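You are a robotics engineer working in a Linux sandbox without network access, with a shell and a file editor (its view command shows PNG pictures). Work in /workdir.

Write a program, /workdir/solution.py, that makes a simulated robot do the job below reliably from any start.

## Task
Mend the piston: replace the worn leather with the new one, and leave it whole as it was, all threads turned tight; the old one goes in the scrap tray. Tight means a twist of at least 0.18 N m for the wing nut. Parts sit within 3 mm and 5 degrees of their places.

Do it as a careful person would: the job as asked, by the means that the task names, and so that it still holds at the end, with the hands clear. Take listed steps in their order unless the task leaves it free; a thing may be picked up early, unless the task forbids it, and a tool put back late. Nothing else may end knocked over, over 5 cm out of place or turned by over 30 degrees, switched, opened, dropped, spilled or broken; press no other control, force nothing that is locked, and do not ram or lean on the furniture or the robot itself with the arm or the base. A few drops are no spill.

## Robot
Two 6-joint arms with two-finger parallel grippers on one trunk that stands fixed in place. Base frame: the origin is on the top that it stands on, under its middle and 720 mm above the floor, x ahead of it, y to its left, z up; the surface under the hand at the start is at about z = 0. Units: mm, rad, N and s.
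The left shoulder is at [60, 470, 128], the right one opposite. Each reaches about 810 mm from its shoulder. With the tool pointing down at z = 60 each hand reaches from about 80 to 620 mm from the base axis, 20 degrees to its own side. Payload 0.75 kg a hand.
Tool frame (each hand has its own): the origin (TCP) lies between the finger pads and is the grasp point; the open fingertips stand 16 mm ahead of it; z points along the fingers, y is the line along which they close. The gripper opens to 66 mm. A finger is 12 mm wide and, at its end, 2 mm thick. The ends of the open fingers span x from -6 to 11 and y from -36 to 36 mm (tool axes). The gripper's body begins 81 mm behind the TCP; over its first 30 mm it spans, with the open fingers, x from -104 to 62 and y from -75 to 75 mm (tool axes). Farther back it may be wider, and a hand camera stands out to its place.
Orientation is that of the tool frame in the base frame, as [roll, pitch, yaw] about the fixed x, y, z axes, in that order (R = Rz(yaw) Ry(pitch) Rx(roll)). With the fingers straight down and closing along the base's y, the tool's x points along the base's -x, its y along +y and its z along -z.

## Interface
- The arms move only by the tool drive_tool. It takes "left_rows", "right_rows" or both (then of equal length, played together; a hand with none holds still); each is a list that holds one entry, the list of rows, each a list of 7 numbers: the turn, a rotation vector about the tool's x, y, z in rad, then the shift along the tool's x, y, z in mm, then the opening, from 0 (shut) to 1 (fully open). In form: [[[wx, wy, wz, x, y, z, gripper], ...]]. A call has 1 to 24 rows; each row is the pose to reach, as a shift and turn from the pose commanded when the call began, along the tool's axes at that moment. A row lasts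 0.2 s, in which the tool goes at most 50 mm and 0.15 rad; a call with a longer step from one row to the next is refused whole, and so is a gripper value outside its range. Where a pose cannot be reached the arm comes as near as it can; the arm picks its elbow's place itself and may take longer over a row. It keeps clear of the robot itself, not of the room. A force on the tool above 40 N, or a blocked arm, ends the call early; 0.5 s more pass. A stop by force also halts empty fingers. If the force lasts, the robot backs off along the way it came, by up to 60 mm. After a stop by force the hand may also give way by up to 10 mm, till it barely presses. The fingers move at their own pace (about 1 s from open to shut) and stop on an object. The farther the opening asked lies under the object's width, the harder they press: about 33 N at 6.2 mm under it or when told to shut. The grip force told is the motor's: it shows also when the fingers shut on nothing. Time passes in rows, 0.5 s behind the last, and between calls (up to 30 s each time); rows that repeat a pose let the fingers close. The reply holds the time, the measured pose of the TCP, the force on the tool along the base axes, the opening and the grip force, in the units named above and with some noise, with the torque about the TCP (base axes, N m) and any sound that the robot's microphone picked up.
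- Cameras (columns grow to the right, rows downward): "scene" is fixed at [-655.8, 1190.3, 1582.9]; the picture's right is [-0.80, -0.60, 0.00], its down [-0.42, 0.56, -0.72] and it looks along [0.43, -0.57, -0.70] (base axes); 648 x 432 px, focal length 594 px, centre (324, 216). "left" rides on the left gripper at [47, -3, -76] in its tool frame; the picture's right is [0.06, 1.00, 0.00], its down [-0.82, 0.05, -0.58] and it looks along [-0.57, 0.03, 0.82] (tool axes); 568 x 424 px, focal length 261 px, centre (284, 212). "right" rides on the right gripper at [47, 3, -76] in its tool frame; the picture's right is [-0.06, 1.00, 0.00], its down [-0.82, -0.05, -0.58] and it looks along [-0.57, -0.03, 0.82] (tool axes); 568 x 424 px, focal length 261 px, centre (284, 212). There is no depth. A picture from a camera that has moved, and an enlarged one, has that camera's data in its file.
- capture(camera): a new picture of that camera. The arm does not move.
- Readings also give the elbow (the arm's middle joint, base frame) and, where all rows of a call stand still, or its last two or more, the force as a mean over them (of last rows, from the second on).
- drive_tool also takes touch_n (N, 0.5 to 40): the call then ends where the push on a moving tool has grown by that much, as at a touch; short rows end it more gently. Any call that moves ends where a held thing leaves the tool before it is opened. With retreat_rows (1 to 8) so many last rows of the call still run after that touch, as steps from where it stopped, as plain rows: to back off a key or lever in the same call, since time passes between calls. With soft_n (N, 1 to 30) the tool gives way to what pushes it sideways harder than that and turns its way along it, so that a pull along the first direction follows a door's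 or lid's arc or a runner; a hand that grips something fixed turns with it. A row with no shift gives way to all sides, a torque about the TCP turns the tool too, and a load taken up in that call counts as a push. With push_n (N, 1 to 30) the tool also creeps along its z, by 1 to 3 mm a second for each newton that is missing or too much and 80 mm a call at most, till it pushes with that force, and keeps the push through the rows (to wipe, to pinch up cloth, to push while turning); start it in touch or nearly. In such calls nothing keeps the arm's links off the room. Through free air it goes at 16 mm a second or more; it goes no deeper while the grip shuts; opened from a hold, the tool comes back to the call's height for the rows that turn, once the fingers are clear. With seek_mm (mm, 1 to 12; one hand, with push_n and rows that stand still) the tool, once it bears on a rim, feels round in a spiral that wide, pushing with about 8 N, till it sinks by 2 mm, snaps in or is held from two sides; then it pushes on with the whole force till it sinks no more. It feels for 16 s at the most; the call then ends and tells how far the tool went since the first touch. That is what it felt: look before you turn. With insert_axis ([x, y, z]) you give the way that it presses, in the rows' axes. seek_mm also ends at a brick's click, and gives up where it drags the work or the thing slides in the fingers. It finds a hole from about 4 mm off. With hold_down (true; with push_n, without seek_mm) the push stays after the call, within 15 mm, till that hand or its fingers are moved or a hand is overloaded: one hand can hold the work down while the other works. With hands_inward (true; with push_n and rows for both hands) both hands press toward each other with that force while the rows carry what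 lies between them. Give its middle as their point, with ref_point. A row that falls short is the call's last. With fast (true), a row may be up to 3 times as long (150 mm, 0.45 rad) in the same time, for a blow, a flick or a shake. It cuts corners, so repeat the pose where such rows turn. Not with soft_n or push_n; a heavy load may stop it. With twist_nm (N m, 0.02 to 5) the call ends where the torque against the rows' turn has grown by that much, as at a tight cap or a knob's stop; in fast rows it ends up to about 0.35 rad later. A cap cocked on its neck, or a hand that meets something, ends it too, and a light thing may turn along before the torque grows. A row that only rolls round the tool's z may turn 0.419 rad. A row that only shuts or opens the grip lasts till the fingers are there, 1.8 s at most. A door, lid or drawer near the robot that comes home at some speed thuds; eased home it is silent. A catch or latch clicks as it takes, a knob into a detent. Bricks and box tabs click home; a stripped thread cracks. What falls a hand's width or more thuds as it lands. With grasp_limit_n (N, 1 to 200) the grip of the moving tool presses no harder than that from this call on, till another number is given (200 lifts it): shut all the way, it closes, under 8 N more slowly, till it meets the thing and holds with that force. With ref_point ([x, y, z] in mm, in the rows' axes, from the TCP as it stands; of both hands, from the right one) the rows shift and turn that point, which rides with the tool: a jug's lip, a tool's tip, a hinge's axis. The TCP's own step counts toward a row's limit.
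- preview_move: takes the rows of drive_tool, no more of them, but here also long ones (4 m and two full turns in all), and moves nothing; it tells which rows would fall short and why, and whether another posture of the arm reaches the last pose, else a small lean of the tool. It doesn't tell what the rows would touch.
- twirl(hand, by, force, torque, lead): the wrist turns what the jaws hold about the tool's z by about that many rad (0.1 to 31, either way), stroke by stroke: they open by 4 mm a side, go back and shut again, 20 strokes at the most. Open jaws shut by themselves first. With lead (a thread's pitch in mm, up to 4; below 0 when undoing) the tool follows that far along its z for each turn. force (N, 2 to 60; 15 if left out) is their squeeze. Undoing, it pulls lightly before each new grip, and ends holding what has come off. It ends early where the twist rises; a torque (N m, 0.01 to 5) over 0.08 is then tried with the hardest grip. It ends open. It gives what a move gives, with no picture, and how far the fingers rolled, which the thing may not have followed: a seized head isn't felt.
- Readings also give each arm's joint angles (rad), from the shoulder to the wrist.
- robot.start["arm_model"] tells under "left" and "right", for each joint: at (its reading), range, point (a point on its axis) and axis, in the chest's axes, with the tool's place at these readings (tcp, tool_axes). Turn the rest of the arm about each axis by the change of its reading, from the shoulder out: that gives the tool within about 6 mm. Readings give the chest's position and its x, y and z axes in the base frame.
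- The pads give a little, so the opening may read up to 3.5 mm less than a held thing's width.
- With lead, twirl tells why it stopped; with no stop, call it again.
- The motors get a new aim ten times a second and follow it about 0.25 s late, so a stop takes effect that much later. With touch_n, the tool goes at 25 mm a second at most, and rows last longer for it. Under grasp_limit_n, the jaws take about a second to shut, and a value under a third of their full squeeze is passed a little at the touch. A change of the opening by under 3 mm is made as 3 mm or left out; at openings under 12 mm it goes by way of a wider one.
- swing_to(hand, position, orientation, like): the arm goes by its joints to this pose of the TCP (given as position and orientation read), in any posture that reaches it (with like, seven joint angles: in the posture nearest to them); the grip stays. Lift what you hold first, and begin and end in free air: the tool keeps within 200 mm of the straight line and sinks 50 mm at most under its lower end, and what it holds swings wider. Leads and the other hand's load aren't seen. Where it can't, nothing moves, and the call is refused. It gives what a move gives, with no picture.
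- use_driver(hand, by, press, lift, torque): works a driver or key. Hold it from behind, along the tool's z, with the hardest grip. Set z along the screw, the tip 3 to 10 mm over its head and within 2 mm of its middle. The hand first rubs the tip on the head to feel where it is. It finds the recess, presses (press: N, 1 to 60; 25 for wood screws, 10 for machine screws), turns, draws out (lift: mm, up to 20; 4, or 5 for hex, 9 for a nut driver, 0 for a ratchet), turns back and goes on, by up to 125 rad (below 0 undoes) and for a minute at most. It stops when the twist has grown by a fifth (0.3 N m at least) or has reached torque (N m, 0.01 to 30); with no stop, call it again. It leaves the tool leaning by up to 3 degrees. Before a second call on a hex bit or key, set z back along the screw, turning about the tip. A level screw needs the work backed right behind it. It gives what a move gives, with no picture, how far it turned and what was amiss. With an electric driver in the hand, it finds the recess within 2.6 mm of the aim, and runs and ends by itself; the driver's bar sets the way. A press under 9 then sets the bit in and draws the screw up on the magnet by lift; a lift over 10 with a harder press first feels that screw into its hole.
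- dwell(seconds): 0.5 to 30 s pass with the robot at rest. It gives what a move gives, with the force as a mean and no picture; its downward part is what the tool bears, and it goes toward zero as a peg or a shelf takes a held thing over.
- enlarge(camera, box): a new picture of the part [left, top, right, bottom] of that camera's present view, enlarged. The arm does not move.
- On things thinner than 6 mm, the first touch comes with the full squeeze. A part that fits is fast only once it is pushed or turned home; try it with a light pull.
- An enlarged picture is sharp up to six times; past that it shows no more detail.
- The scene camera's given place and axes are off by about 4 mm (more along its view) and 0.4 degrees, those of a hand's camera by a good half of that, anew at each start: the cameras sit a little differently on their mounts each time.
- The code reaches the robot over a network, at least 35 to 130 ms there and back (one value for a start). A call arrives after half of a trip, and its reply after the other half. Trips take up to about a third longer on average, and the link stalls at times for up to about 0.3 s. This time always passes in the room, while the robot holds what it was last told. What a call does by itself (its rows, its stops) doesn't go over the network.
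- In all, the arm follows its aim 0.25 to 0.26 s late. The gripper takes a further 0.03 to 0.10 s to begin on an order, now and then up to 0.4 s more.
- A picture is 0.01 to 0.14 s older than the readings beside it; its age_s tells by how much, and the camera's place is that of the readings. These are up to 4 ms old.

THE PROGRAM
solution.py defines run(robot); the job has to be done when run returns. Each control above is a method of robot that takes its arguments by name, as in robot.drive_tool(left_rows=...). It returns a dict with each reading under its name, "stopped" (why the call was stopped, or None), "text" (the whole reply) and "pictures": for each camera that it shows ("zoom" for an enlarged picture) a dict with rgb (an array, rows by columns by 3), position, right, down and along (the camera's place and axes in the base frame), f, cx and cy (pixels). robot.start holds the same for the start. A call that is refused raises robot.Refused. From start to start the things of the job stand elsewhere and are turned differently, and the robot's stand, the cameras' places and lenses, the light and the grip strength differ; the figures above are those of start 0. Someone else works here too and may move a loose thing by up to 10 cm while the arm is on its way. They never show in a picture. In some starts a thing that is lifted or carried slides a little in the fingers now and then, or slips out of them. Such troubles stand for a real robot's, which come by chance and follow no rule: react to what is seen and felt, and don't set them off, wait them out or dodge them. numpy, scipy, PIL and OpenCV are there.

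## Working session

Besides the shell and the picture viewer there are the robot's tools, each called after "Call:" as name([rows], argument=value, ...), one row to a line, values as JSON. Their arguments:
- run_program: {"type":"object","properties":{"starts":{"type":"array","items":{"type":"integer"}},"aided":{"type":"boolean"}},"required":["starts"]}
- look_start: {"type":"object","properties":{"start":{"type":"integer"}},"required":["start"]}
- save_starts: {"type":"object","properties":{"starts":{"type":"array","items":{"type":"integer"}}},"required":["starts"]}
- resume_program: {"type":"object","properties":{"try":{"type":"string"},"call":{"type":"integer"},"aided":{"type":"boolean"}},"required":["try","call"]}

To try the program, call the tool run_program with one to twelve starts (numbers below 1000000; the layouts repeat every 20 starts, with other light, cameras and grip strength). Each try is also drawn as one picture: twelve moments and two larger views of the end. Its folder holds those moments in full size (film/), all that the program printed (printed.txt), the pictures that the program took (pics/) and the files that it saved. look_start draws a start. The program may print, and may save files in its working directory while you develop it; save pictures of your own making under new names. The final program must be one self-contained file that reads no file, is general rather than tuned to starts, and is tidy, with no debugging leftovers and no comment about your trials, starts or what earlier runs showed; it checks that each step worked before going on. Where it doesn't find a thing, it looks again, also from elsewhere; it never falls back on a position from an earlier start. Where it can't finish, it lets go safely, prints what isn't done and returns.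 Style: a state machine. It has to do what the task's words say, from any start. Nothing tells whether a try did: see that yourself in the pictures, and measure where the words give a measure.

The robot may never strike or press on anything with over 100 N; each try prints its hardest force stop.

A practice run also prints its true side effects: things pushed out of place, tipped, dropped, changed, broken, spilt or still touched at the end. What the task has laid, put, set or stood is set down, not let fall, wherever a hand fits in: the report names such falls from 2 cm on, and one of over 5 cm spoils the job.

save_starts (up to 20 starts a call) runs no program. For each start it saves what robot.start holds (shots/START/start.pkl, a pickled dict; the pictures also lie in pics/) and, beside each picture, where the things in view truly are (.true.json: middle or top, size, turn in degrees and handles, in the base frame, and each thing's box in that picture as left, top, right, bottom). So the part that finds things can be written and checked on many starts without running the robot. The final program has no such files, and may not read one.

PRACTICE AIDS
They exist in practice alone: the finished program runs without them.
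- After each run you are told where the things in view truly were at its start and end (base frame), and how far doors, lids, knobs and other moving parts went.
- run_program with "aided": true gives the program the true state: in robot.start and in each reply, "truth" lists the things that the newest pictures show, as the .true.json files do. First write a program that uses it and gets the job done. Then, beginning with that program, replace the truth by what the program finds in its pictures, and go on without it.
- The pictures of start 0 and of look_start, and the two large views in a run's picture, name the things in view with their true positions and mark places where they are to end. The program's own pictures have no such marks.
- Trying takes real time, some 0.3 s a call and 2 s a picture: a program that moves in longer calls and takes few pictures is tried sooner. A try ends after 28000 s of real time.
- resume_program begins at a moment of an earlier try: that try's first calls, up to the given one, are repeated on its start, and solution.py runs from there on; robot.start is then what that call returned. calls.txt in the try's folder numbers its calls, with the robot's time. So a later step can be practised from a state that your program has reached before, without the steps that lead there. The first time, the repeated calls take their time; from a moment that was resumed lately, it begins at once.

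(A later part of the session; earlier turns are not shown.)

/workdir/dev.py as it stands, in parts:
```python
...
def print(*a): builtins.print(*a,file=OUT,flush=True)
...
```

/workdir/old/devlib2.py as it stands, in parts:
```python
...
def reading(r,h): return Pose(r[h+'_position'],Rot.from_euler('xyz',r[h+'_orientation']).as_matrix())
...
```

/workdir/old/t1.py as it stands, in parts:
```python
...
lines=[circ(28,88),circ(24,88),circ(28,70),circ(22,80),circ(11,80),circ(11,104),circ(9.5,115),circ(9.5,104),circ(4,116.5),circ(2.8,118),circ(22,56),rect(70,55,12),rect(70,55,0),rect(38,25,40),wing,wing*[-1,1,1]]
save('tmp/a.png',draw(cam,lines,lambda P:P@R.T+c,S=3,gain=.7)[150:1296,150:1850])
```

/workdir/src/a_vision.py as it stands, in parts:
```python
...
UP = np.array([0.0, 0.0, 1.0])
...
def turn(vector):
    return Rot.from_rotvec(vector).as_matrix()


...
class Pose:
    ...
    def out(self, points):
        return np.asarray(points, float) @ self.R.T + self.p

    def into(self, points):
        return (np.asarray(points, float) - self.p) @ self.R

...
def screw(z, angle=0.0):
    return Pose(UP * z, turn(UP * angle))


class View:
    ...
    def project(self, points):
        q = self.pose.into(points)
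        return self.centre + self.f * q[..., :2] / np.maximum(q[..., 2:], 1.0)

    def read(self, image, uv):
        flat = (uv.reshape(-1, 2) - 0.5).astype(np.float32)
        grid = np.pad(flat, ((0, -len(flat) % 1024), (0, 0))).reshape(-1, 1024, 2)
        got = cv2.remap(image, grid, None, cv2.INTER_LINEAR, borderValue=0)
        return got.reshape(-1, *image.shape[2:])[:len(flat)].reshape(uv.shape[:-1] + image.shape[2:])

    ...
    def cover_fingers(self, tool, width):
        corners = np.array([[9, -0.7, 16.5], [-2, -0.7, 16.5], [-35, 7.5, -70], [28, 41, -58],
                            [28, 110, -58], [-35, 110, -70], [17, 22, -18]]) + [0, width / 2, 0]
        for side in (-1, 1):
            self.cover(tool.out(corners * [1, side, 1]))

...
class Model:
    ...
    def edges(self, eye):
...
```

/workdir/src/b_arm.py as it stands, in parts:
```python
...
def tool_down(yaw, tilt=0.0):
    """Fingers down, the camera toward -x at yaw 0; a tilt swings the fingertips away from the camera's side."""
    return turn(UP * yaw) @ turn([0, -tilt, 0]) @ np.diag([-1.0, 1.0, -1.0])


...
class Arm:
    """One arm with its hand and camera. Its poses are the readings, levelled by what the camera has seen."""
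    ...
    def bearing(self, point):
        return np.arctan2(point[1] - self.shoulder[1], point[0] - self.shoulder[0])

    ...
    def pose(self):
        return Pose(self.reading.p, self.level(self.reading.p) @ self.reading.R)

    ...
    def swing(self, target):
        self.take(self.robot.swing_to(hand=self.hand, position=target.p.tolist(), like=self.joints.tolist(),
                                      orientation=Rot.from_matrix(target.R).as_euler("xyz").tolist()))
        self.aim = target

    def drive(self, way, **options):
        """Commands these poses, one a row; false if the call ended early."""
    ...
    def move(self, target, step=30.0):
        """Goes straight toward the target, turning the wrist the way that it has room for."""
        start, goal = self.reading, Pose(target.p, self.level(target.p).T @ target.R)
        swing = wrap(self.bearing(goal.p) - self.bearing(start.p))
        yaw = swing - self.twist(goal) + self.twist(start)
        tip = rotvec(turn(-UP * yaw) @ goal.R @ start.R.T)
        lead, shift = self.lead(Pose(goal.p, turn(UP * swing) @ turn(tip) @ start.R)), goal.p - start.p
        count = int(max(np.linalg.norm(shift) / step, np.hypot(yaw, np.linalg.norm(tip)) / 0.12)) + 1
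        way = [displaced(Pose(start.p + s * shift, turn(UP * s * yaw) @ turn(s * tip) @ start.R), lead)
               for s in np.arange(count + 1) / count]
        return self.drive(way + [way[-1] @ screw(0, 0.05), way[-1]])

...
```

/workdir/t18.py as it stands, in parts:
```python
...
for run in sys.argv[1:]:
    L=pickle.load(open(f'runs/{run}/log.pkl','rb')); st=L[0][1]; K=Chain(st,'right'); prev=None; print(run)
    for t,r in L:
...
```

Call:
run_program(starts=[0,4,5,6,7,8,11,14,16,17,18,19], aided=true)

```text
start 0: the program ran to its end; ended at 35 s after 28 calls; force stops 0; side effects: none; picture: runs/013_start0/film.png
truly, at the start (base frame, mm): clamped piston rod middle [274.0, -16.0, 59.0], turned -143.0 degrees; new leather middle [290.0, -202.0, 17.0], turned 136.0 degrees; brass follower middle [274.0, -16.0, 89.0], turned -143.0 degrees; wing nut middle [274.0, -16.0, 115.0], turned -143.0 degrees; worn leather middle [274.0, -16.0, 79.0], turned -143.0 degrees; plunger scrap top [262.0, 168.0, 4.0], turned -96.0 degrees; scrap tray middle [262.0, 168.0, 14.0], turned -96.0 degrees; spares board middle [255.0, -243.0, 15.0], turned -70.0 degrees; piston leaflet middle [533.0, 4.0, 133.0], turned -96.0 degrees
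truly, at the end (base frame, mm): clamped piston rod middle [274.0, -16.0, 59.0], turned -143.0 degrees; new leather middle [290.0, -202.0, 17.0], turned 136.0 degrees; brass follower middle [274.0, -16.0, 89.0], turned -143.0 degrees; wing nut middle [274.0, -16.0, 115.0], turned -143.0 degrees; worn leather middle [274.0, -16.0, 79.0], turned -143.0 degrees; plunger scrap top [262.0, 168.0, 4.0], turned -96.0 degrees; scrap tray middle [262.0, 168.0, 14.0], turned -96.0 degrees; spares board middle [255.0, -243.0, 15.0], turned -70.0 degrees; piston leaflet middle [533.0, 4.0, 133.0], turned -96.0 degrees; mailer right outer wall middle [245.0, 82.0, -212.0], turned to 0.0 degrees (shut 90.0, open 0.0); dark plinth middle [187.0, -160.0, -177.0], turned -90.0 degrees
truly, parts that move: mailer left inner wall turns from 90 (shut) to 0 (open) degrees: 0 at the start, 0 to 0 on the way, 0 at the end; mailer right outer wall turns from 90 (shut) to 0 (open) degrees: 0 at the start, 0 to 0 on the way, 0 at the end

start 4: the program ran to its end; ended at 41 s after 31 calls; force stops 0; side effects: none; picture: runs/013_start4/film.png
truly, at the start (base frame, mm): clamped piston rod middle [190.0, -49.0, 59.0], turned -89.0 degrees; new leather middle [268.0, -197.0, 17.0], turned 78.0 degrees; brass follower middle [190.0, -49.0, 89.0], turned -89.0 degrees; wing nut middle [190.0, -49.0, 115.0], turned -89.0 degrees; worn leather middle [190.0, -49.0, 79.0], turned -89.0 degrees; plunger scrap top [284.0, 132.0, 4.0], turned -68.0 degrees; spares board middle [288.0, -223.0, 15.0], turned -89.0 degrees; scrap tray middle [284.0, 132.0, 14.0], turned -68.0 degrees; piston leaflet middle [512.0, -32.0, 133.0], turned -90.0 degrees
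truly, at the end (base frame, mm): clamped piston rod middle [190.0, -49.0, 59.0], turned -89.0 degrees; brass follower middle [190.0, -49.0, 89.0], turned -89.0 degrees; wing nut middle [190.0, -49.0, 115.0], turned -89.0 degrees; worn leather middle [190.0, -49.0, 79.0], turned -89.0 degrees; plunger scrap top [284.0, 132.0, 4.0], turned -68.0 degrees; spares board middle [288.0, -223.0, 15.0], turned -89.0 degrees; scrap tray middle [284.0, 132.0, 14.0], turned -68.0 degrees; piston leaflet middle [512.0, -32.0, 133.0], turned -90.0 degrees

start 5: the program ran to its end; ended at 39 s after 29 calls; force stops 0; side effects: none; picture: runs/013_start5/film.png
truly, at the start (base frame, mm): clamped piston rod middle [262.0, -27.0, 59.0], turned -57.0 degrees; new leather middle [219.0, -181.0, 17.0], turned -13.0 degrees; brass follower middle [262.0, -27.0, 89.0], turned -57.0 degrees; wing nut middle [262.0, -27.0, 115.0], turned -57.0 degrees; worn leather middle [262.0, -27.0, 79.0], turned -57.0 degrees; plunger scrap top [169.0, 159.0, 4.0], turned -92.0 degrees; piston leaflet middle [469.0, -51.0, 133.0], turned -90.0 degrees; spares board middle [228.0, -219.0, 15.0], turned -94.0 degrees; scrap tray middle [169.0, 159.0, 14.0], turned -92.0 degrees; white collecting cup middle [515.0, 445.0, 25.0], turned -90.0 degrees
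truly, at the end (base frame, mm): clamped piston rod middle [262.0, -27.0, 59.0], turned -57.0 degrees; new leather middle [219.0, -181.0, 17.0], turned -13.0 degrees; brass follower middle [262.0, -27.0, 89.0], turned -57.0 degrees; wing nut middle [262.0, -27.0, 115.0], turned -57.0 degrees; worn leather middle [262.0, -27.0, 79.0], turned -57.0 degrees; plunger scrap top [169.0, 159.0, 4.0], turned -92.0 degrees; piston leaflet middle [469.0, -51.0, 133.0], turned -90.0 degrees; spares board middle [228.0, -219.0, 15.0], turned -94.0 degrees; scrap tray middle [169.0, 159.0, 14.0], turned -92.0 degrees; white collecting cup middle [515.0, 445.0, 25.0], turned -90.0 degrees

start 6: the program ran to its end; ended at 51 s after 39 calls; force stops 0; side effects: none; picture: runs/013_start6/film.png
truly, at the start (base frame, mm): clamped piston rod middle [201.0, -42.0, 59.0], turned -95.0 degrees; new leather middle [191.0, -194.0, 17.0], turned 150.0 degrees; brass follower middle [201.0, -42.0, 89.0], turned -95.0 degrees; wing nut middle [201.0, -42.0, 115.0], turned -95.0 degrees; worn leather middle [201.0, -42.0, 79.0], turned -95.0 degrees; plunger scrap top [158.0, 134.0, 4.0], turned -111.0 degrees; piston leaflet middle [445.0, -73.0, 133.0], turned -90.0 degrees; spares board middle [220.0, -217.0, 15.0], turned -92.0 degrees; scrap tray middle [158.0, 134.0, 14.0], turned -111.0 degrees
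truly, at the end (base frame, mm): clamped piston rod middle [201.0, -42.0, 59.0], turned -95.0 degrees; new leather middle [191.0, -194.0, 17.0], turned 150.0 degrees; brass follower middle [201.0, -42.0, 89.0], turned -95.0 degrees; wing nut middle [201.0, -42.0, 115.0], turned -95.0 degrees; worn leather middle [201.0, -42.0, 79.0], turned -95.0 degrees; plunger scrap top [158.0, 134.0, 4.0], turned -111.0 degrees; scrap tray middle [158.0, 134.0, 14.0], turned -111.0 degrees; spares board middle [220.0, -217.0, 15.0], turned -92.0 degrees; piston leaflet middle [445.0, -73.0, 133.0], turned -90.0 degrees

start 7: the program ran to its end; ended at 32 s after 26 calls; force stops 0; side effects: none; picture: runs/013_start7/film.png
truly, at the start (base frame, mm): clamped piston rod middle [200.0, -18.0, 59.0], turned -97.0 degrees; new leather middle [320.0, -190.0, 17.0], turned 149.0 degrees; brass follower middle [200.0, -18.0, 89.0], turned -97.0 degrees; wing nut middle [200.0, -18.0, 115.0], turned -97.0 degrees; worn leather middle [200.0, -18.0, 79.0], turned -97.0 degrees; plunger scrap top [242.0, 155.0, 4.0], turned -91.0 degrees; scrap tray middle [242.0, 155.0, 14.0], turned -91.0 degrees; spares board middle [274.0, -200.0, 15.0], turned -87.0 degrees; piston leaflet middle [530.0, -3.0, 133.0], turned -82.0 degrees
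truly, at the end (base frame, mm): clamped piston rod middle [200.0, -18.0, 59.0], turned -97.0 degrees; new leather middle [320.0, -190.0, 17.0], turned 149.0 degrees; brass follower middle [200.0, -18.0, 89.0], turned -97.0 degrees; wing nut middle [200.0, -18.0, 115.0], turned -97.0 degrees; worn leather middle [200.0, -18.0, 79.0], turned -97.0 degrees; plunger scrap top [242.0, 155.0, 4.0], turned -91.0 degrees; scrap tray middle [242.0, 155.0, 14.0], turned -91.0 degrees; spares board middle [274.0, -200.0, 15.0], turned -87.0 degrees; piston leaflet middle [530.0, -3.0, 133.0], turned -82.0 degrees
truly, parts that move: mailer right inner wall turns from 90 (shut) to 0 (open) degrees: 0 at the start, 0 to 0 on the way, 0 at the end

start 8: the program ran to its end; ended at 37 s after 28 calls; force stops 0; side effects: none; picture: runs/013_start8/film.png
truly, at the start (base frame, mm): clamped piston rod middle [189.0, -19.0, 59.0], turned -112.0 degrees; new leather middle [250.0, -179.0, 17.0], turned 169.0 degrees; brass follower middle [189.0, -19.0, 89.0], turned -112.0 degrees; wing nut middle [189.0, -19.0, 115.0], turned -112.0 degrees; worn leather middle [189.0, -19.0, 79.0], turned -112.0 degrees; plunger scrap top [192.0, 156.0, 4.0], turned -90.0 degrees; piston leaflet middle [449.0, -55.0, 133.0], turned -91.0 degrees; spares board middle [216.0, -204.0, 15.0], turned -91.0 degrees; scrap tray middle [192.0, 156.0, 14.0], turned -90.0 degrees; white collecting cup middle [515.0, 445.0, 25.0], turned -90.0 degrees
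truly, at the end (base frame, mm): clamped piston rod middle [189.0, -19.0, 59.0], turned -112.0 degrees; new leather middle [250.0, -179.0, 17.0], turned 169.0 degrees; brass follower middle [189.0, -19.0, 89.0], turned -112.0 degrees; wing nut middle [189.0, -19.0, 115.0], turned -112.0 degrees; worn leather middle [189.0, -19.0, 79.0], turned -112.0 degrees; plunger scrap top [192.0, 156.0, 4.0], turned -90.0 degrees; scrap tray middle [192.0, 156.0, 14.0], turned -90.0 degrees; spares board middle [216.0, -204.0, 15.0], turned -91.0 degrees; piston leaflet middle [449.0, -55.0, 133.0], turned -91.0 degrees

start 11: the program ran to its end; ended at 41 s after 32 calls; force stops 0; side effects: none; picture: runs/013_start11/film.png
truly, at the start (base frame, mm): clamped piston rod middle [280.0, -13.0, 59.0], turned -92.0 degrees; new leather middle [190.0, -187.0, 17.0], turned 93.0 degrees; brass follower middle [280.0, -13.0, 89.0], turned -93.0 degrees; wing nut middle [280.0, -13.0, 115.0], turned -92.0 degrees; worn leather middle [280.0, -13.0, 79.0], turned -93.0 degrees; plunger scrap top [156.0, 157.0, 4.0], turned -99.0 degrees; piston leaflet middle [460.0, -20.0, 133.0], turned -88.0 degrees; scrap tray middle [156.0, 157.0, 14.0], turned -99.0 degrees; spares board middle [204.0, -209.0, 15.0], turned -92.0 degrees
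truly, at the end (base frame, mm): clamped piston rod middle [280.0, -13.0, 59.0], turned -92.0 degrees; new leather middle [190.0, -187.0, 17.0], turned 93.0 degrees; brass follower middle [280.0, -13.0, 89.0], turned -93.0 degrees; wing nut middle [280.0, -13.0, 115.0], turned -92.0 degrees; worn leather middle [280.0, -13.0, 79.0], turned -93.0 degrees; plunger scrap top [156.0, 157.0, 4.0], turned -99.0 degrees; piston leaflet middle [460.0, -20.0, 133.0], turned -88.0 degrees; spares board middle [204.0, -209.0, 15.0], turned -92.0 degrees; scrap tray middle [156.0, 157.0, 14.0], turned -99.0 degrees

start 14: the program ran to its end; ended at 33 s after 25 calls; force stops 0; side effects: none; picture: runs/013_start14/film.png
truly, at the start (base frame, mm): clamped piston rod middle [203.0, -38.0, 59.0], turned -110.0 degrees; new leather middle [184.0, -182.0, 17.0], turned -137.0 degrees; brass follower middle [203.0, -39.0, 89.0], turned -110.0 degrees; wing nut middle [203.0, -38.0, 115.0], turned -110.0 degrees; worn leather middle [203.0, -39.0, 79.0], turned -110.0 degrees; plunger scrap top [195.0, 127.0, 4.0], turned -89.0 degrees; piston leaflet middle [425.0, -5.0, 133.0], turned -89.0 degrees; scrap tray middle [195.0, 127.0, 14.0], turned -89.0 degrees; spares board middle [184.0, -227.0, 15.0], turned -88.0 degrees
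truly, at the end (base frame, mm): clamped piston rod middle [203.0, -38.0, 59.0], turned -110.0 degrees; new leather middle [184.0, -182.0, 17.0], turned -137.0 degrees; brass follower middle [203.0, -39.0, 89.0], turned -110.0 degrees; wing nut middle [203.0, -38.0, 115.0], turned -110.0 degrees; worn leather middle [203.0, -39.0, 79.0], turned -110.0 degrees; plunger scrap top [195.0, 127.0, 4.0], turned -89.0 degrees; scrap tray middle [195.0, 127.0, 14.0], turned -89.0 degrees; spares board middle [184.0, -227.0, 15.0], turned -88.0 degrees; piston leaflet middle [425.0, -5.0, 133.0], turned -89.0 degrees

start 16: the program ran to its end; ended at 45 s after 34 calls; force stops 0; side effects: none; picture: runs/013_start16/film.png
truly, at the start (base frame, mm): clamped piston rod middle [218.0, -48.0, 59.0], turned -97.0 degrees; new leather middle [306.0, -217.0, 17.0], turned 22.0 degrees; brass follower middle [218.0, -48.0, 89.0], turned -97.0 degrees; wing nut middle [218.0, -48.0, 115.0], turned -97.0 degrees; worn leather middle [218.0, -48.0, 79.0], turned -97.0 degrees; plunger scrap top [240.0, 196.0, 4.0], turned -94.0 degrees; spares board middle [291.0, -225.0, 15.0], turned -92.0 degrees; scrap tray middle [240.0, 196.0, 14.0], turned -94.0 degrees; piston leaflet middle [536.0, 1.0, 133.0], turned -88.0 degrees
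truly, at the end (base frame, mm): clamped piston rod middle [218.0, -48.0, 59.0], turned -97.0 degrees; new leather middle [306.0, -217.0, 17.0], turned 22.0 degrees; brass follower middle [218.0, -48.0, 89.0], turned -97.0 degrees; wing nut middle [218.0, -48.0, 115.0], turned -97.0 degrees; worn leather middle [218.0, -48.0, 79.0], turned -97.0 degrees; plunger scrap top [240.0, 196.0, 4.0], turned -94.0 degrees; spares board middle [291.0, -225.0, 15.0], turned -92.0 degrees; scrap tray middle [240.0, 196.0, 14.0], turned -94.0 degrees; piston leaflet middle [536.0, 1.0, 133.0], turned -88.0 degrees

start 17: the program ran to its end; ended at 46 s after 35 calls; force stops 0; side effects: none; picture: runs/013_start17/film.png
truly, at the start (base frame, mm): clamped piston rod middle [246.0, -20.0, 59.0], turned -69.0 degrees; new leather middle [219.0, -195.0, 17.0], turned -139.0 degrees; brass follower middle [246.0, -20.0, 89.0], turned -69.0 degrees; wing nut middle [246.0, -20.0, 115.0], turned -69.0 degrees; worn leather middle [246.0, -20.0, 79.0], turned -69.0 degrees; plunger scrap top [149.0, 180.0, 4.0], turned -73.0 degrees; piston leaflet middle [456.0, -33.0, 133.0], turned -89.0 degrees; spares board middle [170.0, -221.0, 15.0], turned -100.0 degrees; scrap tray middle [149.0, 180.0, 14.0], turned -73.0 degrees; white collecting cup middle [515.0, 445.0, 25.0], turned -90.0 degrees
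truly, at the end (base frame, mm): clamped piston rod middle [246.0, -20.0, 59.0], turned -69.0 degrees; new leather middle [219.0, -195.0, 17.0], turned -139.0 degrees; brass follower middle [246.0, -20.0, 89.0], turned -69.0 degrees; wing nut middle [246.0, -20.0, 115.0], turned -69.0 degrees; worn leather middle [246.0, -20.0, 79.0], turned -69.0 degrees; plunger scrap top [149.0, 180.0, 4.0], turned -73.0 degrees; piston leaflet middle [456.0, -33.0, 133.0], turned -89.0 degrees; spares board middle [170.0, -221.0, 15.0], turned -100.0 degrees; scrap tray middle [149.0, 180.0, 14.0], turned -73.0 degrees
truly, parts that move: mailer right outer wall turns from 90 (shut) to 0 (open) degrees: 0 at the start, 0 to 0 on the way, 0 at the end; mailer right inner wall turns from 90 (shut) to 0 (open) degrees: 0 at the start, 0 to 0 on the way, 0 at the end

start 18: the program ran to its end; ended at 38 s after 30 calls; force stops 0; side effects: none; picture: runs/013_start18/film.png
truly, at the start (base frame, mm): clamped piston rod middle [188.0, -34.0, 59.0], turned -72.0 degrees; new leather middle [270.0, -186.0, 17.0], turned 91.0 degrees; brass follower middle [188.0, -34.0, 89.0], turned -72.0 degrees; wing nut middle [188.0, -34.0, 115.0], turned -72.0 degrees; worn leather middle [188.0, -34.0, 79.0], turned -72.0 degrees; plunger scrap top [262.0, 158.0, 4.0], turned -127.0 degrees; spares board middle [284.0, -219.0, 15.0], turned -93.0 degrees; scrap tray middle [262.0, 158.0, 14.0], turned -127.0 degrees; piston leaflet middle [554.0, 3.0, 133.0], turned -86.0 degrees
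truly, at the end (base frame, mm): clamped piston rod middle [188.0, -34.0, 59.0], turned -72.0 degrees; new leather middle [270.0, -186.0, 17.0], turned 91.0 degrees; brass follower middle [188.0, -34.0, 89.0], turned -72.0 degrees; wing nut middle [188.0, -34.0, 115.0], turned -72.0 degrees; worn leather middle [188.0, -34.0, 79.0], turned -72.0 degrees; plunger scrap top [262.0, 158.0, 4.0], turned -127.0 degrees; spares board middle [284.0, -219.0, 15.0], turned -93.0 degrees; scrap tray middle [262.0, 158.0, 14.0], turned -127.0 degrees; piston leaflet middle [554.0, 3.0, 133.0], turned -86.0 degrees

start 19: the program ran to its end; ended at 42 s after 33 calls; force stops 0; side effects: none; picture: runs/013_start19/film.png
truly, at the start (base frame, mm): clamped piston rod middle [279.0, -37.0, 59.0], turned -90.0 degrees; new leather middle [184.0, -184.0, 17.0], turned 26.0 degrees; brass follower middle [279.0, -37.0, 89.0], turned -90.0 degrees; wing nut middle [279.0, -37.0, 115.0], turned -90.0 degrees; worn leather middle [279.0, -37.0, 79.0], turned -90.0 degrees; plunger scrap top [162.0, 184.0, 4.0], turned -75.0 degrees; piston leaflet middle [454.0, -18.0, 133.0], turned -91.0 degrees; spares board middle [179.0, -224.0, 15.0], turned -99.0 degrees; scrap tray middle [162.0, 184.0, 14.0], turned -75.0 degrees
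truly, at the end (base frame, mm): clamped piston rod middle [279.0, -37.0, 59.0], turned -90.0 degrees; new leather middle [184.0, -184.0, 17.0], turned 26.0 degrees; brass follower middle [279.0, -37.0, 89.0], turned -90.0 degrees; wing nut middle [279.0, -37.0, 115.0], turned -90.0 degrees; worn leather middle [279.0, -37.0, 79.0], turned -90.0 degrees; plunger scrap top [162.0, 184.0, 4.0], turned -75.0 degrees; piston leaflet middle [454.0, -18.0, 133.0], turned -91.0 degrees; spares board middle [179.0, -224.0, 15.0], turned -99.0 degrees; scrap tray middle [162.0, 184.0, 14.0], turned -75.0 degrees
```

```bash
cd /workdir; for r in runs/013_*; do echo $(basename $r) $(head -2 $r/dev.txt) $(grep -h "^settle" $r/dev.txt | cut -d' ' -f2,3); done; grep -v "^settle" runs/013_start6/dev.txt | sed -n '7,34p' | cut -c1-130; grep "^settle" runs/013_start6/dev.txt
```

```text
013_start0 True [-2.37 1.5 -0.99] True [-0.42 2.21 2.01] True 2 True 2 True 6 True 1
013_start11 True [ 1.2 -0.48 1.9 ] True [ 4.32 -1.58 -2.85] True 3 True 1 False 7 True 4
013_start14 True [-0.92 2.04 0.97] True [ 3.01 -2.21 -1.43] True 3 True 1 True 3 True 1
013_start16 True [-2.73 -0.66 -2.1 ] True [-0.22 0.56 2.25] True 6 True 1 True 3 False 7
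013_start17 True [-1.69 -0.91 -1.52] True [ 0.02 3.05 -1.47] True 1 True 4 False 7 True 6
013_start18 True [ 1.04 1.78 -1.55] True [-0.78 -0.46 1.15] True 1 True 6 True 3 True 3
013_start19 True [-3.17 1.5 2.06] True [ 0.08 0.4 -3.43] True 5 True 2 True 2 False 7
013_start4 True [-1.64 1.38 -3.47] True [ 1.07 4.01 -2.5 ] False 7 True 4 True 1 True 2
013_start5 True [ 1.92 1.27 -1.65] True [ 1.68 -0.3 0.14] True 3 True 1 True 2 True 6
013_start6 True [0.62 2.96 0.12] True [2.34 3.54 0.86] False 7 False 7 True 1 False 7
013_start7 True [-0.8 -0.11 0.98] True [-3.33 -0.29 2.73] True 3 True 1 True 3 True 2
013_start8 True [ 3.25 0.01 -0.82] True [-0.8 -0.31 3.09] True 4 True 3 True 2 True 2
  #13 move<run r t 14.5 p [ 209.4 -226.7  180.5] lead [-2 -5  6 -1 -7 -4] F [-0.6  0.3  2.3] Mz 0.0 q7 1.02 w 66.0 0.0
  #15 move<settle<run r t 15.9 p [ 210.1 -227.9  174.7] lead [-5 -4  4  2 -7 -7] F [-1.1 -0.4 -0.6] Mz 0.05 q7 1.01 w 66.0 0.0
  #16 move<settle<run r t 17.3 p [ 212.  -228.1  176.6] lead [-2 -8 -7  2 -5 -2] F [-2.4 -2.3 -2.5] Mz 0.02 q7 1.00 w 66.0 0.0
  #17 move<settle<run r t 18.7 p [ 212.4 -227.3  175.8] lead [ 3 -9  3  1 -2 -7] F [0.4 0.8 0.6] Mz -0.01 q7 1.02 w 66.0 0.0
  #18 move<settle<run r t 20.0 p [ 209.9 -228.   174.2] lead [-1 -9  0  1  3 -7] F [1.6 1.3 0.8] Mz -0.03 q7 1.01 w 66.0 0.0
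  #19 move<settle<run r t 21.4 p [ 211.5 -227.6  176.8] lead [ 2 -9 -7 -3 -1  3] F [-1.1 -2.2 -1.5] Mz 0.03 q7 1.00 w 66.0 0.1
  #20 move<settle<run r t 22.8 p [ 211.9 -228.6  175.5] lead [ 7 -9  1 -5 -5  1] F [1.1 1.6 1.9] Mz -0.02 q7 1.02 w 66.0 0.0
  #21 move<settle<run r t 24.1 p [ 211.2 -228.3  174.4] lead [ 5 -9 -1 -1 -2 -3] F [1.8 1.6 1.2] Mz -0.03 q7 1.02 w 66.0 0.0
  #22 move<settle<run r t 25.5 p [ 211.4 -230.9  173. ] lead [ -3 -24   1   5  -1  -6] F [1.9 4.  0.7] Mz -0.01 q7 1.01 w 66.0 0.1
  #23 move<settle<run r t 26.9 p [ 210.5 -231.9  173. ] lead [  1 -22  -1  -1   2  -1] F [1.7 3.7 1.1] Mz 0.01 q7 1.00 w 66.0 0.2
  #24 move<settle<run r t 28.3 p [ 210.7 -231.9  173.2] lead [  1  -1 -14   0   1  -9] F [-1.3 -3.  -1.1] Mz -0.03 q7 1.02 w 66.0 
  #25 move<settle<run r t 29.6 p [ 210.6 -230.8  172.6] lead [  1  -2 -14  -1   2  -2] F [-1.  -1.8  0.8] Mz -0.01 q7 1.00 w 66.0 
  #26 move<settle<run r t 31.0 p [ 210.6 -231.6  173.9] lead [  2 -20  -9  -3   1  -2] F [-0.4  2.1 -0.6] Mz -0.03 q7 1.00 w 66.0 
  #27 move<settle<run r t 32.4 p [ 211.6 -231.4  174. ] lead [ 2 -2 -7  1 -3 -4] F [-0.8 -2.8 -1.1] Mz -0.02 q7 1.01 w 66.0 0.0
  #28 move<settle<run r t 33.8 p [ 210.8 -231.1  172.5] lead [ 0 -1 -2  2  2 -8] F [0.2 0.7 1.5] Mz 0.0 q7 1.01 w 66.0 0.1
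  #29 move<run l t 37.4 p [172.4 295.3 272.1] lead [ -3 -16 -14   5   6   3] F [ 0.4 -1.9 -2. ] Mz 0.02 q7 0.99 w 54.0 0.0
  #30 move<run r t 39.9 p [189.8 -41.3 181.3] lead [  8  -9 -11  -1   4   2] F [-2.2 -6.2 -3.2] Mz -0.04 q7 1.28 w 66.0 0.1
  #31 move<settle<run r t 41.5 p [197.5 -37.1 166. ] lead [-2 -6  1  2 -4 -9] F [-0.3 -0.6  0.9] Mz -0.01 q7 1.26 w 66.0 0.0
  #32 move<settle<run r t 43.1 p [185.5 -44.7 169.4] lead [  3 -39   2   1  -3  -6] F [1.9 5.7 0.4] Mz -0.04 q7 1.28 w 66.0 0.0
  #33 move<settle<run r t 44.5 p [183.6 -44.5 170.1] lead [  0 -40   2   2   0 -12] F [ 1.3  4.8 -0.2] Mz -0.01 q7 1.29 w 66.0 0.1
  #34 move<settle<run r t 45.8 p [183.6 -44.7 170.2] lead [ -5 -29  -3   4   2  -9] F [0.9 4.8 0.9] Mz -0.02 q7 1.28 w 66.0 0.0
  #35 move<settle<run r t 47.2 p [185.5 -45.2 170. ] lead [ -2 -28  -4   2   2  -2] F [1.4 4.7 2.1] Mz 0.01 q7 1.28 w 66.0 0.1
  #36 move<settle<run r t 48.6 p [185.5 -45.4 170.3] lead [  2 -27 -14   2   4  -6] F [-1.1 -1.9 -2.8] Mz -0.02 q7 1.29 w 66.0 0.0
  #37 move<settle<run r t 50.0 p [184.7 -45.4 168.7] lead [  0  -9 -11   4  -1  -5] F [-2.3 -6.1 -2.3] Mz -0.03 q7 1.28 w 66.0 0.1
  #38 move<settle<run r t 51.3 p [183.7 -45.5 169.2] lead [ -3 -37  -2   5  -4  -4] F [1.5 7.6 2.9] Mz -0.02 q7 1.28 w 66.0 0.2
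real 39 cpu 0
settle False 7 [ 211.01 -228.06  175.12]
settle False 7 [ 210.84 -231.29  172.89]
settle True 1 [197.52 -37.26 166.48]
settle False 7 [184.67 -45.12 170.21]
```

```bash
cd /workdir && cat > exp7.py <<'E'

LEAD_SLACK=8
def run(robot):
    R=Arm(robot,'right');L=Arm(robot,'left')
    for A in (L,R): A.swing(Pose([170,A.side*230,290],tool_down(0)))
    R.move(Pose([220,-30,190],tool_down(0))); R.move(Pose([220,-30,170],tool_down(0)))
    b=R.bearing(R.pose.p); side=np.array([-np.sin(b),np.cos(b),0]); rad=np.array([np.cos(b),np.sin(b),0])
    for mode in ('none','roll','bigroll','swing'):
      for name,d in (('side',side),('down',-UP)):
        A=R.aim; P=R.reading; out=[]
        for k in range(1,17):
            T=A+d*.4*k
            if mode=='none': R.drive([T,T])
            if mode=='roll': R.drive([T@screw(0,.05),T])
            if mode=='bigroll': R.drive([T@screw(0,.14),T])
            if mode=='swing': R.swing(T)
            e=R.reading.p-P.p-d*.4*k; out.append([e@side,e@rad,e[2]])
        print('E',mode,name); 
        for o in np.array(out).T: print('E   ',' '.join('%4.1f'%x for x in o))
E
cat src/a_vision.py src/b_arm.py exp7.py dev.py > solution.py; python -c "import solution"; rm dev.txt
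```

```text
(no output)
```

Call:
run_program(starts=[6], aided=true)

```text
start 6: the program ran to its end; ended at 126 s after 132 calls; force stops 0; side effects: none; picture: runs/014_start6/film.png
truly, at the start (base frame, mm): clamped piston rod middle [201.0, -42.0, 59.0], turned -95.0 degrees; new leather middle [191.0, -194.0, 17.0], turned 150.0 degrees; brass follower middle [201.0, -42.0, 89.0], turned -95.0 degrees; wing nut middle [201.0, -42.0, 115.0], turned -95.0 degrees; worn leather middle [201.0, -42.0, 79.0], turned -95.0 degrees; plunger scrap top [158.0, 134.0, 4.0], turned -111.0 degrees; piston leaflet middle [445.0, -73.0, 133.0], turned -90.0 degrees; spares board middle [220.0, -217.0, 15.0], turned -92.0 degrees; scrap tray middle [158.0, 134.0, 14.0], turned -111.0 degrees
truly, at the end (base frame, mm): clamped piston rod middle [201.0, -42.0, 59.0], turned -95.0 degrees; new leather middle [191.0, -194.0, 17.0], turned 150.0 degrees; brass follower middle [201.0, -42.0, 89.0], turned -95.0 degrees; wing nut middle [201.0, -42.0, 115.0], turned -95.0 degrees; worn leather middle [201.0, -42.0, 79.0], turned -95.0 degrees; plunger scrap top [158.0, 134.0, 4.0], turned -111.0 degrees; scrap tray middle [158.0, 134.0, 14.0], turned -111.0 degrees; spares board middle [220.0, -217.0, 15.0], turned -92.0 degrees; piston leaflet middle [445.0, -73.0, 133.0], turned -90.0 degrees
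```

```bash
cd /workdir && grep "^E" runs/014_start6/dev.txt
```

```text
E none side
E    -0.4 -0.9 -1.3 -1.8 -2.0 -2.3 -2.7 -3.1 -3.4 -3.7 -4.1 -4.3 -4.0 -3.5 -3.8 -4.1
E    -0.1 -0.2 -0.4 -0.5 -0.9 -1.0 -1.0 -1.1 -1.1 -1.3 -1.4 -1.7 -1.3 -1.4 -1.4 -1.6
E     0.1  0.2  0.3  0.4  0.4  0.5  0.6  0.7  0.8  0.9  0.5  0.6  0.7  1.1  1.3  1.4
E none down
E     0.1  0.2  1.1  1.2  1.3  1.3  1.3  1.4  1.4  1.7  1.7  1.9  1.9  1.9  2.0  2.1
E    -0.0 -0.2 -0.3 -0.3 -0.3 -0.2 -0.3 -0.3  0.0  0.2  0.1 -0.5 -0.6 -0.6 -0.6 -0.2
E     0.5  1.0  1.2  1.6  2.1  2.6  3.0  3.4  3.6  3.1  3.5  2.0  2.4  2.8  3.3  3.7
E roll side
E    -0.3 -0.8 -1.5 -1.5 -1.4 -0.8 -0.8 -1.1 -1.0 -0.9 -1.4 -1.3 -1.6 -1.9 -2.0 -1.9
E    -0.1  0.7  0.2  0.2 -0.1  0.1  0.0 -0.0 -0.2 -0.3 -0.5 -0.7 -0.8 -0.8 -0.7 -0.6
E    -0.1 -1.2 -1.1 -1.0 -0.7 -0.5 -0.4 -0.4 -0.5 -0.4 -0.4 -0.3 -0.2 -0.1  0.1  0.3
E roll down
E     0.3  1.0  1.2  1.3  1.2  1.2  0.8  0.9  0.9  0.6  0.6  0.8  0.9  0.9  1.0  2.0
E    -0.0 -0.4 -0.4 -0.5 -0.8 -0.7 -0.6 -0.2 -0.2 -0.1 -0.1 -0.2  0.2  0.0 -0.2  0.1
E     0.4 -0.6 -0.3  0.1 -0.2  0.4  0.8  0.8  1.0  1.2  0.5  0.9  1.2  1.6  2.0  2.3
E bigroll side
E    -0.9  0.1  0.2 -0.1 -0.2 -0.6 -0.7 -0.6 -1.1 -0.8  0.2 -0.1 -0.1 -0.6 -0.9 -0.4
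E    -0.7 -0.2 -0.2 -1.4 -0.6 -0.0 -0.7 -0.4 -1.2 -0.3 -0.6 -0.9 -0.7 -0.9 -1.0 -1.1
E     0.1 -1.1 -1.2 -0.5  0.1  0.1  0.1 -0.1  0.0  0.1  0.0  0.0  0.0  0.0 -0.8 -0.9
E bigroll down
E     0.5  0.4  0.6  0.8  0.6  0.6  0.9  1.1  1.1  1.0  0.9  1.1  1.2  1.0  0.9  0.8
E    -0.2  0.3  0.3 -0.2 -0.1 -0.0  0.4  0.4  0.4 -0.2  0.2  0.1 -0.1 -0.1  0.1  0.2
E     0.5  0.8  1.3  1.6  2.1  1.8  2.1  2.4  2.6  1.3  1.6  1.9  2.3  2.7  3.2  3.1
E swing side
E    -0.5 -0.8 -1.3 -1.6 -1.9 -2.4 -1.8 -2.1 -2.4 -2.1 -2.4 -1.9 -2.3 -2.2 -2.5 -2.0
E    -0.2 -0.1  0.0  0.1  0.2  0.3  0.2  0.2  0.2  0.2  0.2  0.3  0.4  0.4  0.3  0.7
E     0.1  0.2  0.3  0.4  0.5  0.5  0.7  0.8  0.9  0.9  0.9  0.6  0.7  0.9  0.9  0.9
E swing down
E     0.0  0.1  0.1  0.3  0.3  0.4  0.4  0.5  0.6  0.8  0.7  0.8  0.7  0.7  0.6  0.6
E     0.1  0.1  0.1  0.1  0.3  0.3  0.3 -0.1 -0.2  0.0 -0.0 -0.1 -0.1  0.4  0.1 -0.0
E     0.5  0.9  1.3  1.6  1.8  2.1  2.3  2.4  2.7  2.2  2.3  2.6  2.6  2.8  2.8  3.0
```

```bash
cd /workdir && python - <<'E'
s=open('src/b_arm.py').read()
s=s.replace("return self.drive(way + [way[-1] @ screw(0, 0.05), way[-1]])","""if MODE=='wig': way[-2]=way[-2]@screw(0,.05)
        if MODE=='hold': way=way+way[-1:]
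        if MODE=='holdwig': way[-2]=way[-2]@screw(0,.08); way=way+way[-1:]
        return self.drive(way)""")
open('tmp/b_arm.py','w').write(s)
E
cat > exp7.py <<'E'

LEAD_SLACK=8; MODE='none'
def run(robot):
    global MODE
    R=Arm(robot,'right');L=Arm(robot,'left')
    for A in (L,R): A.swing(Pose([170,A.side*230,290],tool_down(0)))
    for P in ([250,-20,165],):
     b=R.bearing(P); side=np.array([-np.sin(b),np.cos(b),0]); rad=np.array([np.cos(b),np.sin(b),0])
     for MODE in ('none','wig','hold','holdwig'):
        G=Pose(P,tool_down(0)); R.move(G+[-20,-40,70]); R.move(G+UP*42); out=[]
        for sg in [-1]*12+[1]*10:
            T=G+UP*(R.pose.p[2]-G.p[2]+sg*3); R.move(T)
            e=R.pose.p-T.p; out.append([e@side,e@rad,e[2]])
        print('E',MODE,np.sqrt((np.array(out)**2).mean(0))); 
        for o in np.array(out).T: print('E   ',' '.join('%4.1f'%x for x in o))
E
cat src/a_vision.py tmp/b_arm.py exp7.py dev.py > solution.py; python -c "import solution"; rm dev.txt
```

```text
(no output)
```

Call:
run_program(starts=[6,16], aided=true)

```text
start 6: the program ran to its end; ended at 110 s after 98 calls; force stops 0; side effects: none; picture: runs/015_start6/film.png
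truly, at the start (base frame, mm): clamped piston rod middle [201.0, -42.0, 59.0], turned -95.0 degrees; new leather middle [191.0, -194.0, 17.0], turned 150.0 degrees; brass follower middle [201.0, -42.0, 89.0], turned -95.0 degrees; wing nut middle [201.0, -42.0, 115.0], turned -95.0 degrees; worn leather middle [201.0, -42.0, 79.0], turned -95.0 degrees; plunger scrap top [158.0, 134.0, 4.0], turned -111.0 degrees; piston leaflet middle [445.0, -73.0, 133.0], turned -90.0 degrees; spares board middle [220.0, -217.0, 15.0], turned -92.0 degrees; scrap tray middle [158.0, 134.0, 14.0], turned -111.0 degrees
truly, at the end (base frame, mm): clamped piston rod middle [201.0, -42.0, 59.0], turned -95.0 degrees; new leather middle [191.0, -194.0, 17.0], turned 150.0 degrees; brass follower middle [201.0, -42.0, 89.0], turned -95.0 degrees; wing nut middle [201.0, -42.0, 115.0], turned -95.0 degrees; worn leather middle [201.0, -42.0, 79.0], turned -95.0 degrees; plunger scrap top [158.0, 134.0, 4.0], turned -111.0 degrees; piston leaflet middle [445.0, -73.0, 133.0], turned -90.0 degrees; scrap tray middle [158.0, 134.0, 14.0], turned -111.0 degrees; spares board middle [220.0, -217.0, 15.0], turned -92.0 degrees

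start 16: the program ran to its end; ended at 113 s after 98 calls; force stops 0; side effects: none; picture: runs/015_start16/film.png
truly, at the start (base frame, mm): clamped piston rod middle [218.0, -48.0, 59.0], turned -97.0 degrees; new leather middle [306.0, -217.0, 17.0], turned 22.0 degrees; brass follower middle [218.0, -48.0, 89.0], turned -97.0 degrees; wing nut middle [218.0, -48.0, 115.0], turned -97.0 degrees; worn leather middle [218.0, -48.0, 79.0], turned -97.0 degrees; plunger scrap top [240.0, 196.0, 4.0], turned -94.0 degrees; spares board middle [291.0, -225.0, 15.0], turned -92.0 degrees; scrap tray middle [240.0, 196.0, 14.0], turned -94.0 degrees; piston leaflet middle [536.0, 1.0, 133.0], turned -88.0 degrees
truly, at the end (base frame, mm): clamped piston rod middle [218.0, -48.0, 59.0], turned -97.0 degrees; new leather middle [306.0, -217.0, 17.0], turned 22.0 degrees; brass follower middle [218.0, -48.0, 89.0], turned -97.0 degrees; wing nut middle [218.0, -48.0, 115.0], turned -97.0 degrees; worn leather middle [218.0, -48.0, 79.0], turned -97.0 degrees; plunger scrap top [240.0, 196.0, 4.0], turned -94.0 degrees; spares board middle [291.0, -225.0, 15.0], turned -92.0 degrees; scrap tray middle [240.0, 196.0, 14.0], turned -94.0 degrees; piston leaflet middle [536.0, 1.0, 133.0], turned -88.0 degrees
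```

```bash
cd /workdir && grep -h "^E" runs/015_start*/dev.txt
```

```text
E none [0.27 0.8  1.47]
E    -0.3  0.6  0.0  0.2  0.1 -0.1  0.2  0.6  0.5  0.1 -0.1 -0.1  0.3  0.2  0.1  0.1  0.2  0.0 -0.2 -0.4 -0.1 -0.1
E     1.5  0.7  1.4  0.4  0.5  0.4  0.0 -0.2  0.6  0.2 -0.9  0.1  1.5  1.0  1.0  0.4  0.5  0.1 -0.3  0.6  1.1  1.0
E    -0.1 -1.0 -0.4 -0.6 -1.2 -1.3 -0.3 -3.4  1.7 -0.4 -3.8 -0.1  0.8  0.8  0.1 -0.6  1.3  2.1 -1.0  0.4 -1.1  1.9
E wig [0.28 0.65 1.45]
E    -0.1 -0.1  0.1 -0.0  0.1  0.3  0.4 -0.3  0.3  0.6  0.3 -0.2 -0.5 -0.3  0.0  0.3  0.4  0.2 -0.0  0.1  0.2  0.0
E     1.2 -0.6  0.7 -0.3  0.7 -0.9 -0.9  0.8 -0.2  0.2 -0.4 -0.3  0.3  0.0  0.9  0.1  1.0 -0.2  0.2  0.9  0.4 -0.8
E    -1.0 -1.0  0.1 -1.3 -0.2 -1.5  1.0  0.1 -3.9  1.2 -1.3 -0.7 -0.1 -0.5  3.3  0.4 -1.1  0.3  0.4 -1.6 -1.4  1.7
E hold [0.52 0.42 1.93]
E    -0.4 -0.2  0.1  0.2 -0.1  0.7  0.6  0.6  0.4  0.2 -0.2  0.7  0.8  1.0  0.4 -0.6  0.3  0.1  0.3  0.1  0.5  1.0
E     0.7 -0.1 -0.2 -0.3 -0.4  0.4 -0.0 -0.2 -0.7  0.5 -0.8 -0.6 -0.4  0.5  0.0  0.0  0.3  0.3  0.2  0.5  0.4  0.4
E     1.6 -3.4 -0.7  0.1 -0.6  1.5 -3.2 -1.9  0.3  1.0 -2.4 -1.3 -2.0  1.9 -0.5 -0.3 -0.7  5.3 -0.7 -0.3  2.0 -1.1
E holdwig [0.38 0.55 1.58]
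E     0.1 -0.1 -0.2  0.3  0.4  0.8  0.4  0.6  0.2  0.0  0.0  0.3  0.2  0.3  1.0  0.5  0.1  0.1  0.4  0.2  0.4  0.3
E     1.6 -0.6  0.4  0.1 -0.4 -0.5  0.1 -0.2  0.3 -0.2 -0.7 -0.1  0.0  0.5  0.5  0.1  0.3 -0.2  1.1 -0.6  0.3  0.5
E    -2.6 -0.2 -1.6 -2.3 -0.8 -1.5 -0.9 -1.7 -1.0 -0.9 -1.5  0.2 -3.0  2.9  1.5 -0.2  1.6 -0.8  2.1 -1.6  0.0 -0.2
E none [0.61 0.51 1.75]
E    -1.0 -0.1  0.1 -0.3  0.1  0.4  0.6 -0.1 -0.5 -1.4  0.3  0.5  0.2 -0.3 -0.3 -0.6 -0.7  1.1  1.2 -0.0 -0.1 -0.1
E     0.9  0.0 -0.6 -0.3  0.5  0.9 -0.0 -0.6  0.0  0.0  0.1  0.2  0.1  0.5  0.3 -0.2  0.1  0.1  0.3  0.8  0.5  1.3
E    -1.0  1.0  1.9 -1.0  1.0  0.6 -1.0 -3.1 -0.3 -1.8  0.9 -1.5  0.5 -1.3  1.0 -0.7  2.7  2.6 -0.7  1.9  4.5 -0.9
E wig [0.5  0.47 2.21]
E    -0.6 -0.2  0.2 -0.9 -0.4 -0.6 -0.1 -0.3 -0.4 -0.4 -0.4  0.1 -0.5  1.2  0.2 -0.1  0.2 -0.2  0.5  0.2 -0.5  0.8
E    -0.2  0.3  0.1 -0.9  0.2  0.9  0.3  0.0 -0.3 -0.2  0.4 -0.2 -0.1  0.8 -0.1  0.8 -0.3  0.2  0.1  0.6 -0.2  0.9
E    -4.7 -2.7  0.3 -2.9 -4.6 -1.8 -0.7 -2.3 -1.6 -0.6 -1.8 -2.1 -1.0  1.3 -0.2  0.7  0.9 -0.4 -0.6  3.7 -2.0  2.5
E hold [0.4  1.08 1.89]
E    -0.2  0.5  0.0  0.1  0.1  0.5 -0.4 -0.4 -0.2  0.0 -0.9 -0.9  0.5  0.3 -0.0 -0.5 -0.4  0.2  0.3  0.4  0.1  0.2
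E    -1.1 -1.5 -1.4 -0.1 -0.3  0.6 -0.6 -0.3  0.6  0.0 -0.5 -0.5  0.3  0.6  1.2  1.2  0.3  0.0 -0.9  1.4  2.0  2.8
E    -2.8 -1.0 -2.8 -5.4 -1.9  0.8 -2.6 -1.2 -0.1 -2.7 -2.0 -1.5  0.5  0.9  1.6  0.1 -0.5  0.5 -1.1  0.6  0.8  0.5
E holdwig [0.59 0.62 1.37]
E    -1.5 -0.9  0.9  1.0  0.0 -0.0 -0.2  0.1  0.4 -0.3  0.2 -0.1 -0.5  0.5 -0.2  0.2  0.5  0.1 -0.2  0.4 -0.1 -1.2
E     0.6 -0.4  0.7  0.1  0.1 -0.1  0.1 -0.0  0.8  0.1  0.1 -0.7  1.1 -0.2 -0.3  0.5  0.5 -1.8  0.1  0.5  0.5  0.8
E     2.5 -2.7 -1.1  0.3  1.9 -1.8 -1.6  1.0 -1.9  1.0  0.6 -0.2 -0.8 -0.9 -1.7 -0.7  0.8 -0.8 -0.7  0.6 -1.1  1.7
```

```bash
cd /workdir && python - <<'E'
s=open('src/b_arm.py').read()
s=s.replace("        return self.drive(way + [way[-1] @ screw(0, 0.05), way[-1]])","        return self.drive(way[:-2] + [way[-2] @ screw(0, 0.05), way[-1], way[-1]])").replace("np.hypot(yaw, np.linalg.norm(tip)) / 0.12)","np.hypot(yaw, np.linalg.norm(tip)) / 0.09)")
open('src/b_arm.py','w').write(s)
E
cat > bench.py <<'E'
import pickle,numpy as np,cv2,glob,types,os
np.set_printoptions(precision=2,suppress=True,linewidth=220)
def module(*files):
    M=types.ModuleType('M'); exec(compile(''.join(open(f).read() for f in files or sorted(glob.glob('src/*.py'))),'src','exec'),M.__dict__); return M
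M=module()
class Views(dict):
    def __getitem__(s,n):
        r=dict.__getitem__(s,n); p=dict(r['pic'])
        if p['rgb'].ndim<3: p['rgb']=cv2.imdecode(p['rgb'],1)
        v=M.View(p); v.tool=M.Pose(*r['tool']); v.pose=M.Pose(*r['cam']) if 'cam' in r else v.pose+v.tool.R@-r['off']; v.cover_fingers(v.tool,r['width'])
        v.raw=p['rgb']; v.info=r; return v
def load(run):
    L=pickle.load(open(f'runs/{run}/log.pkl','rb')); V=Views({r['n']:r for t,r in L if t=='pic'}); V.start=L[0][1]; return V
def runs(pat): return sorted((os.path.basename(p) for p in glob.glob('runs/'+pat)),key=lambda s:(s[:3],int(s.split('start')[1])))
def true(v,name):
    t=v.info['truth'][name]; return M.Pose(np.array(t['centre'][:2]+[t['foot_top_z'][0]]),M.turn(M.UP*np.radians(t['yaw'])))
def show(v,items=(),S=1.0,gain=.7,mask=False,text=''):
    im=cv2.resize(np.clip(255*(v.raw/255.)**gain,0,255).astype(np.uint8),None,fx=S,fy=S,interpolation=cv2.INTER_CUBIC)
    if mask: im[cv2.resize(v.free,im.shape[1::-1])<.5,2]=120
    for model,pose in items:
        P=model.edges(pose.into(v.pose.p))[0]
        for u in v.project(pose.out(P))*S-.5: cv2.circle(im,tuple(np.round(np.clip(u,-9e3,9e3)*16).astype(int)),12,(0,255,255),-1,cv2.LINE_AA,4)
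    cv2.putText(im,'%s %s'%(v.info['n'],text),(4,14),0,.45,(255,255,255),1)
    return im
def sheet(ims,cols,f='tmp/a.png'):
    ims=list(ims); h,w=ims[0].shape[:2]; ims=[cv2.resize(i,(w,h)) for i in ims]
    ims+=[ims[0]*0]*(-len(ims)%cols)
    cv2.imwrite(f,np.vstack([np.hstack(ims[i:i+cols]) for i in range(0,len(ims),cols)])[...,::-1])
E
cat > t19.py <<'E'
from bench import *
ims=[]
for r in runs('013*')[:10]:
    V=load(r); ks=list(V); ims+=[show(V[k],S=.6,text=r[4:]) for k in (ks[0],ks[3])]
print(ks)
sheet(ims,4)
E
python t19.py
```

```text
[5, 6, 9, 12, 14, 35]
```

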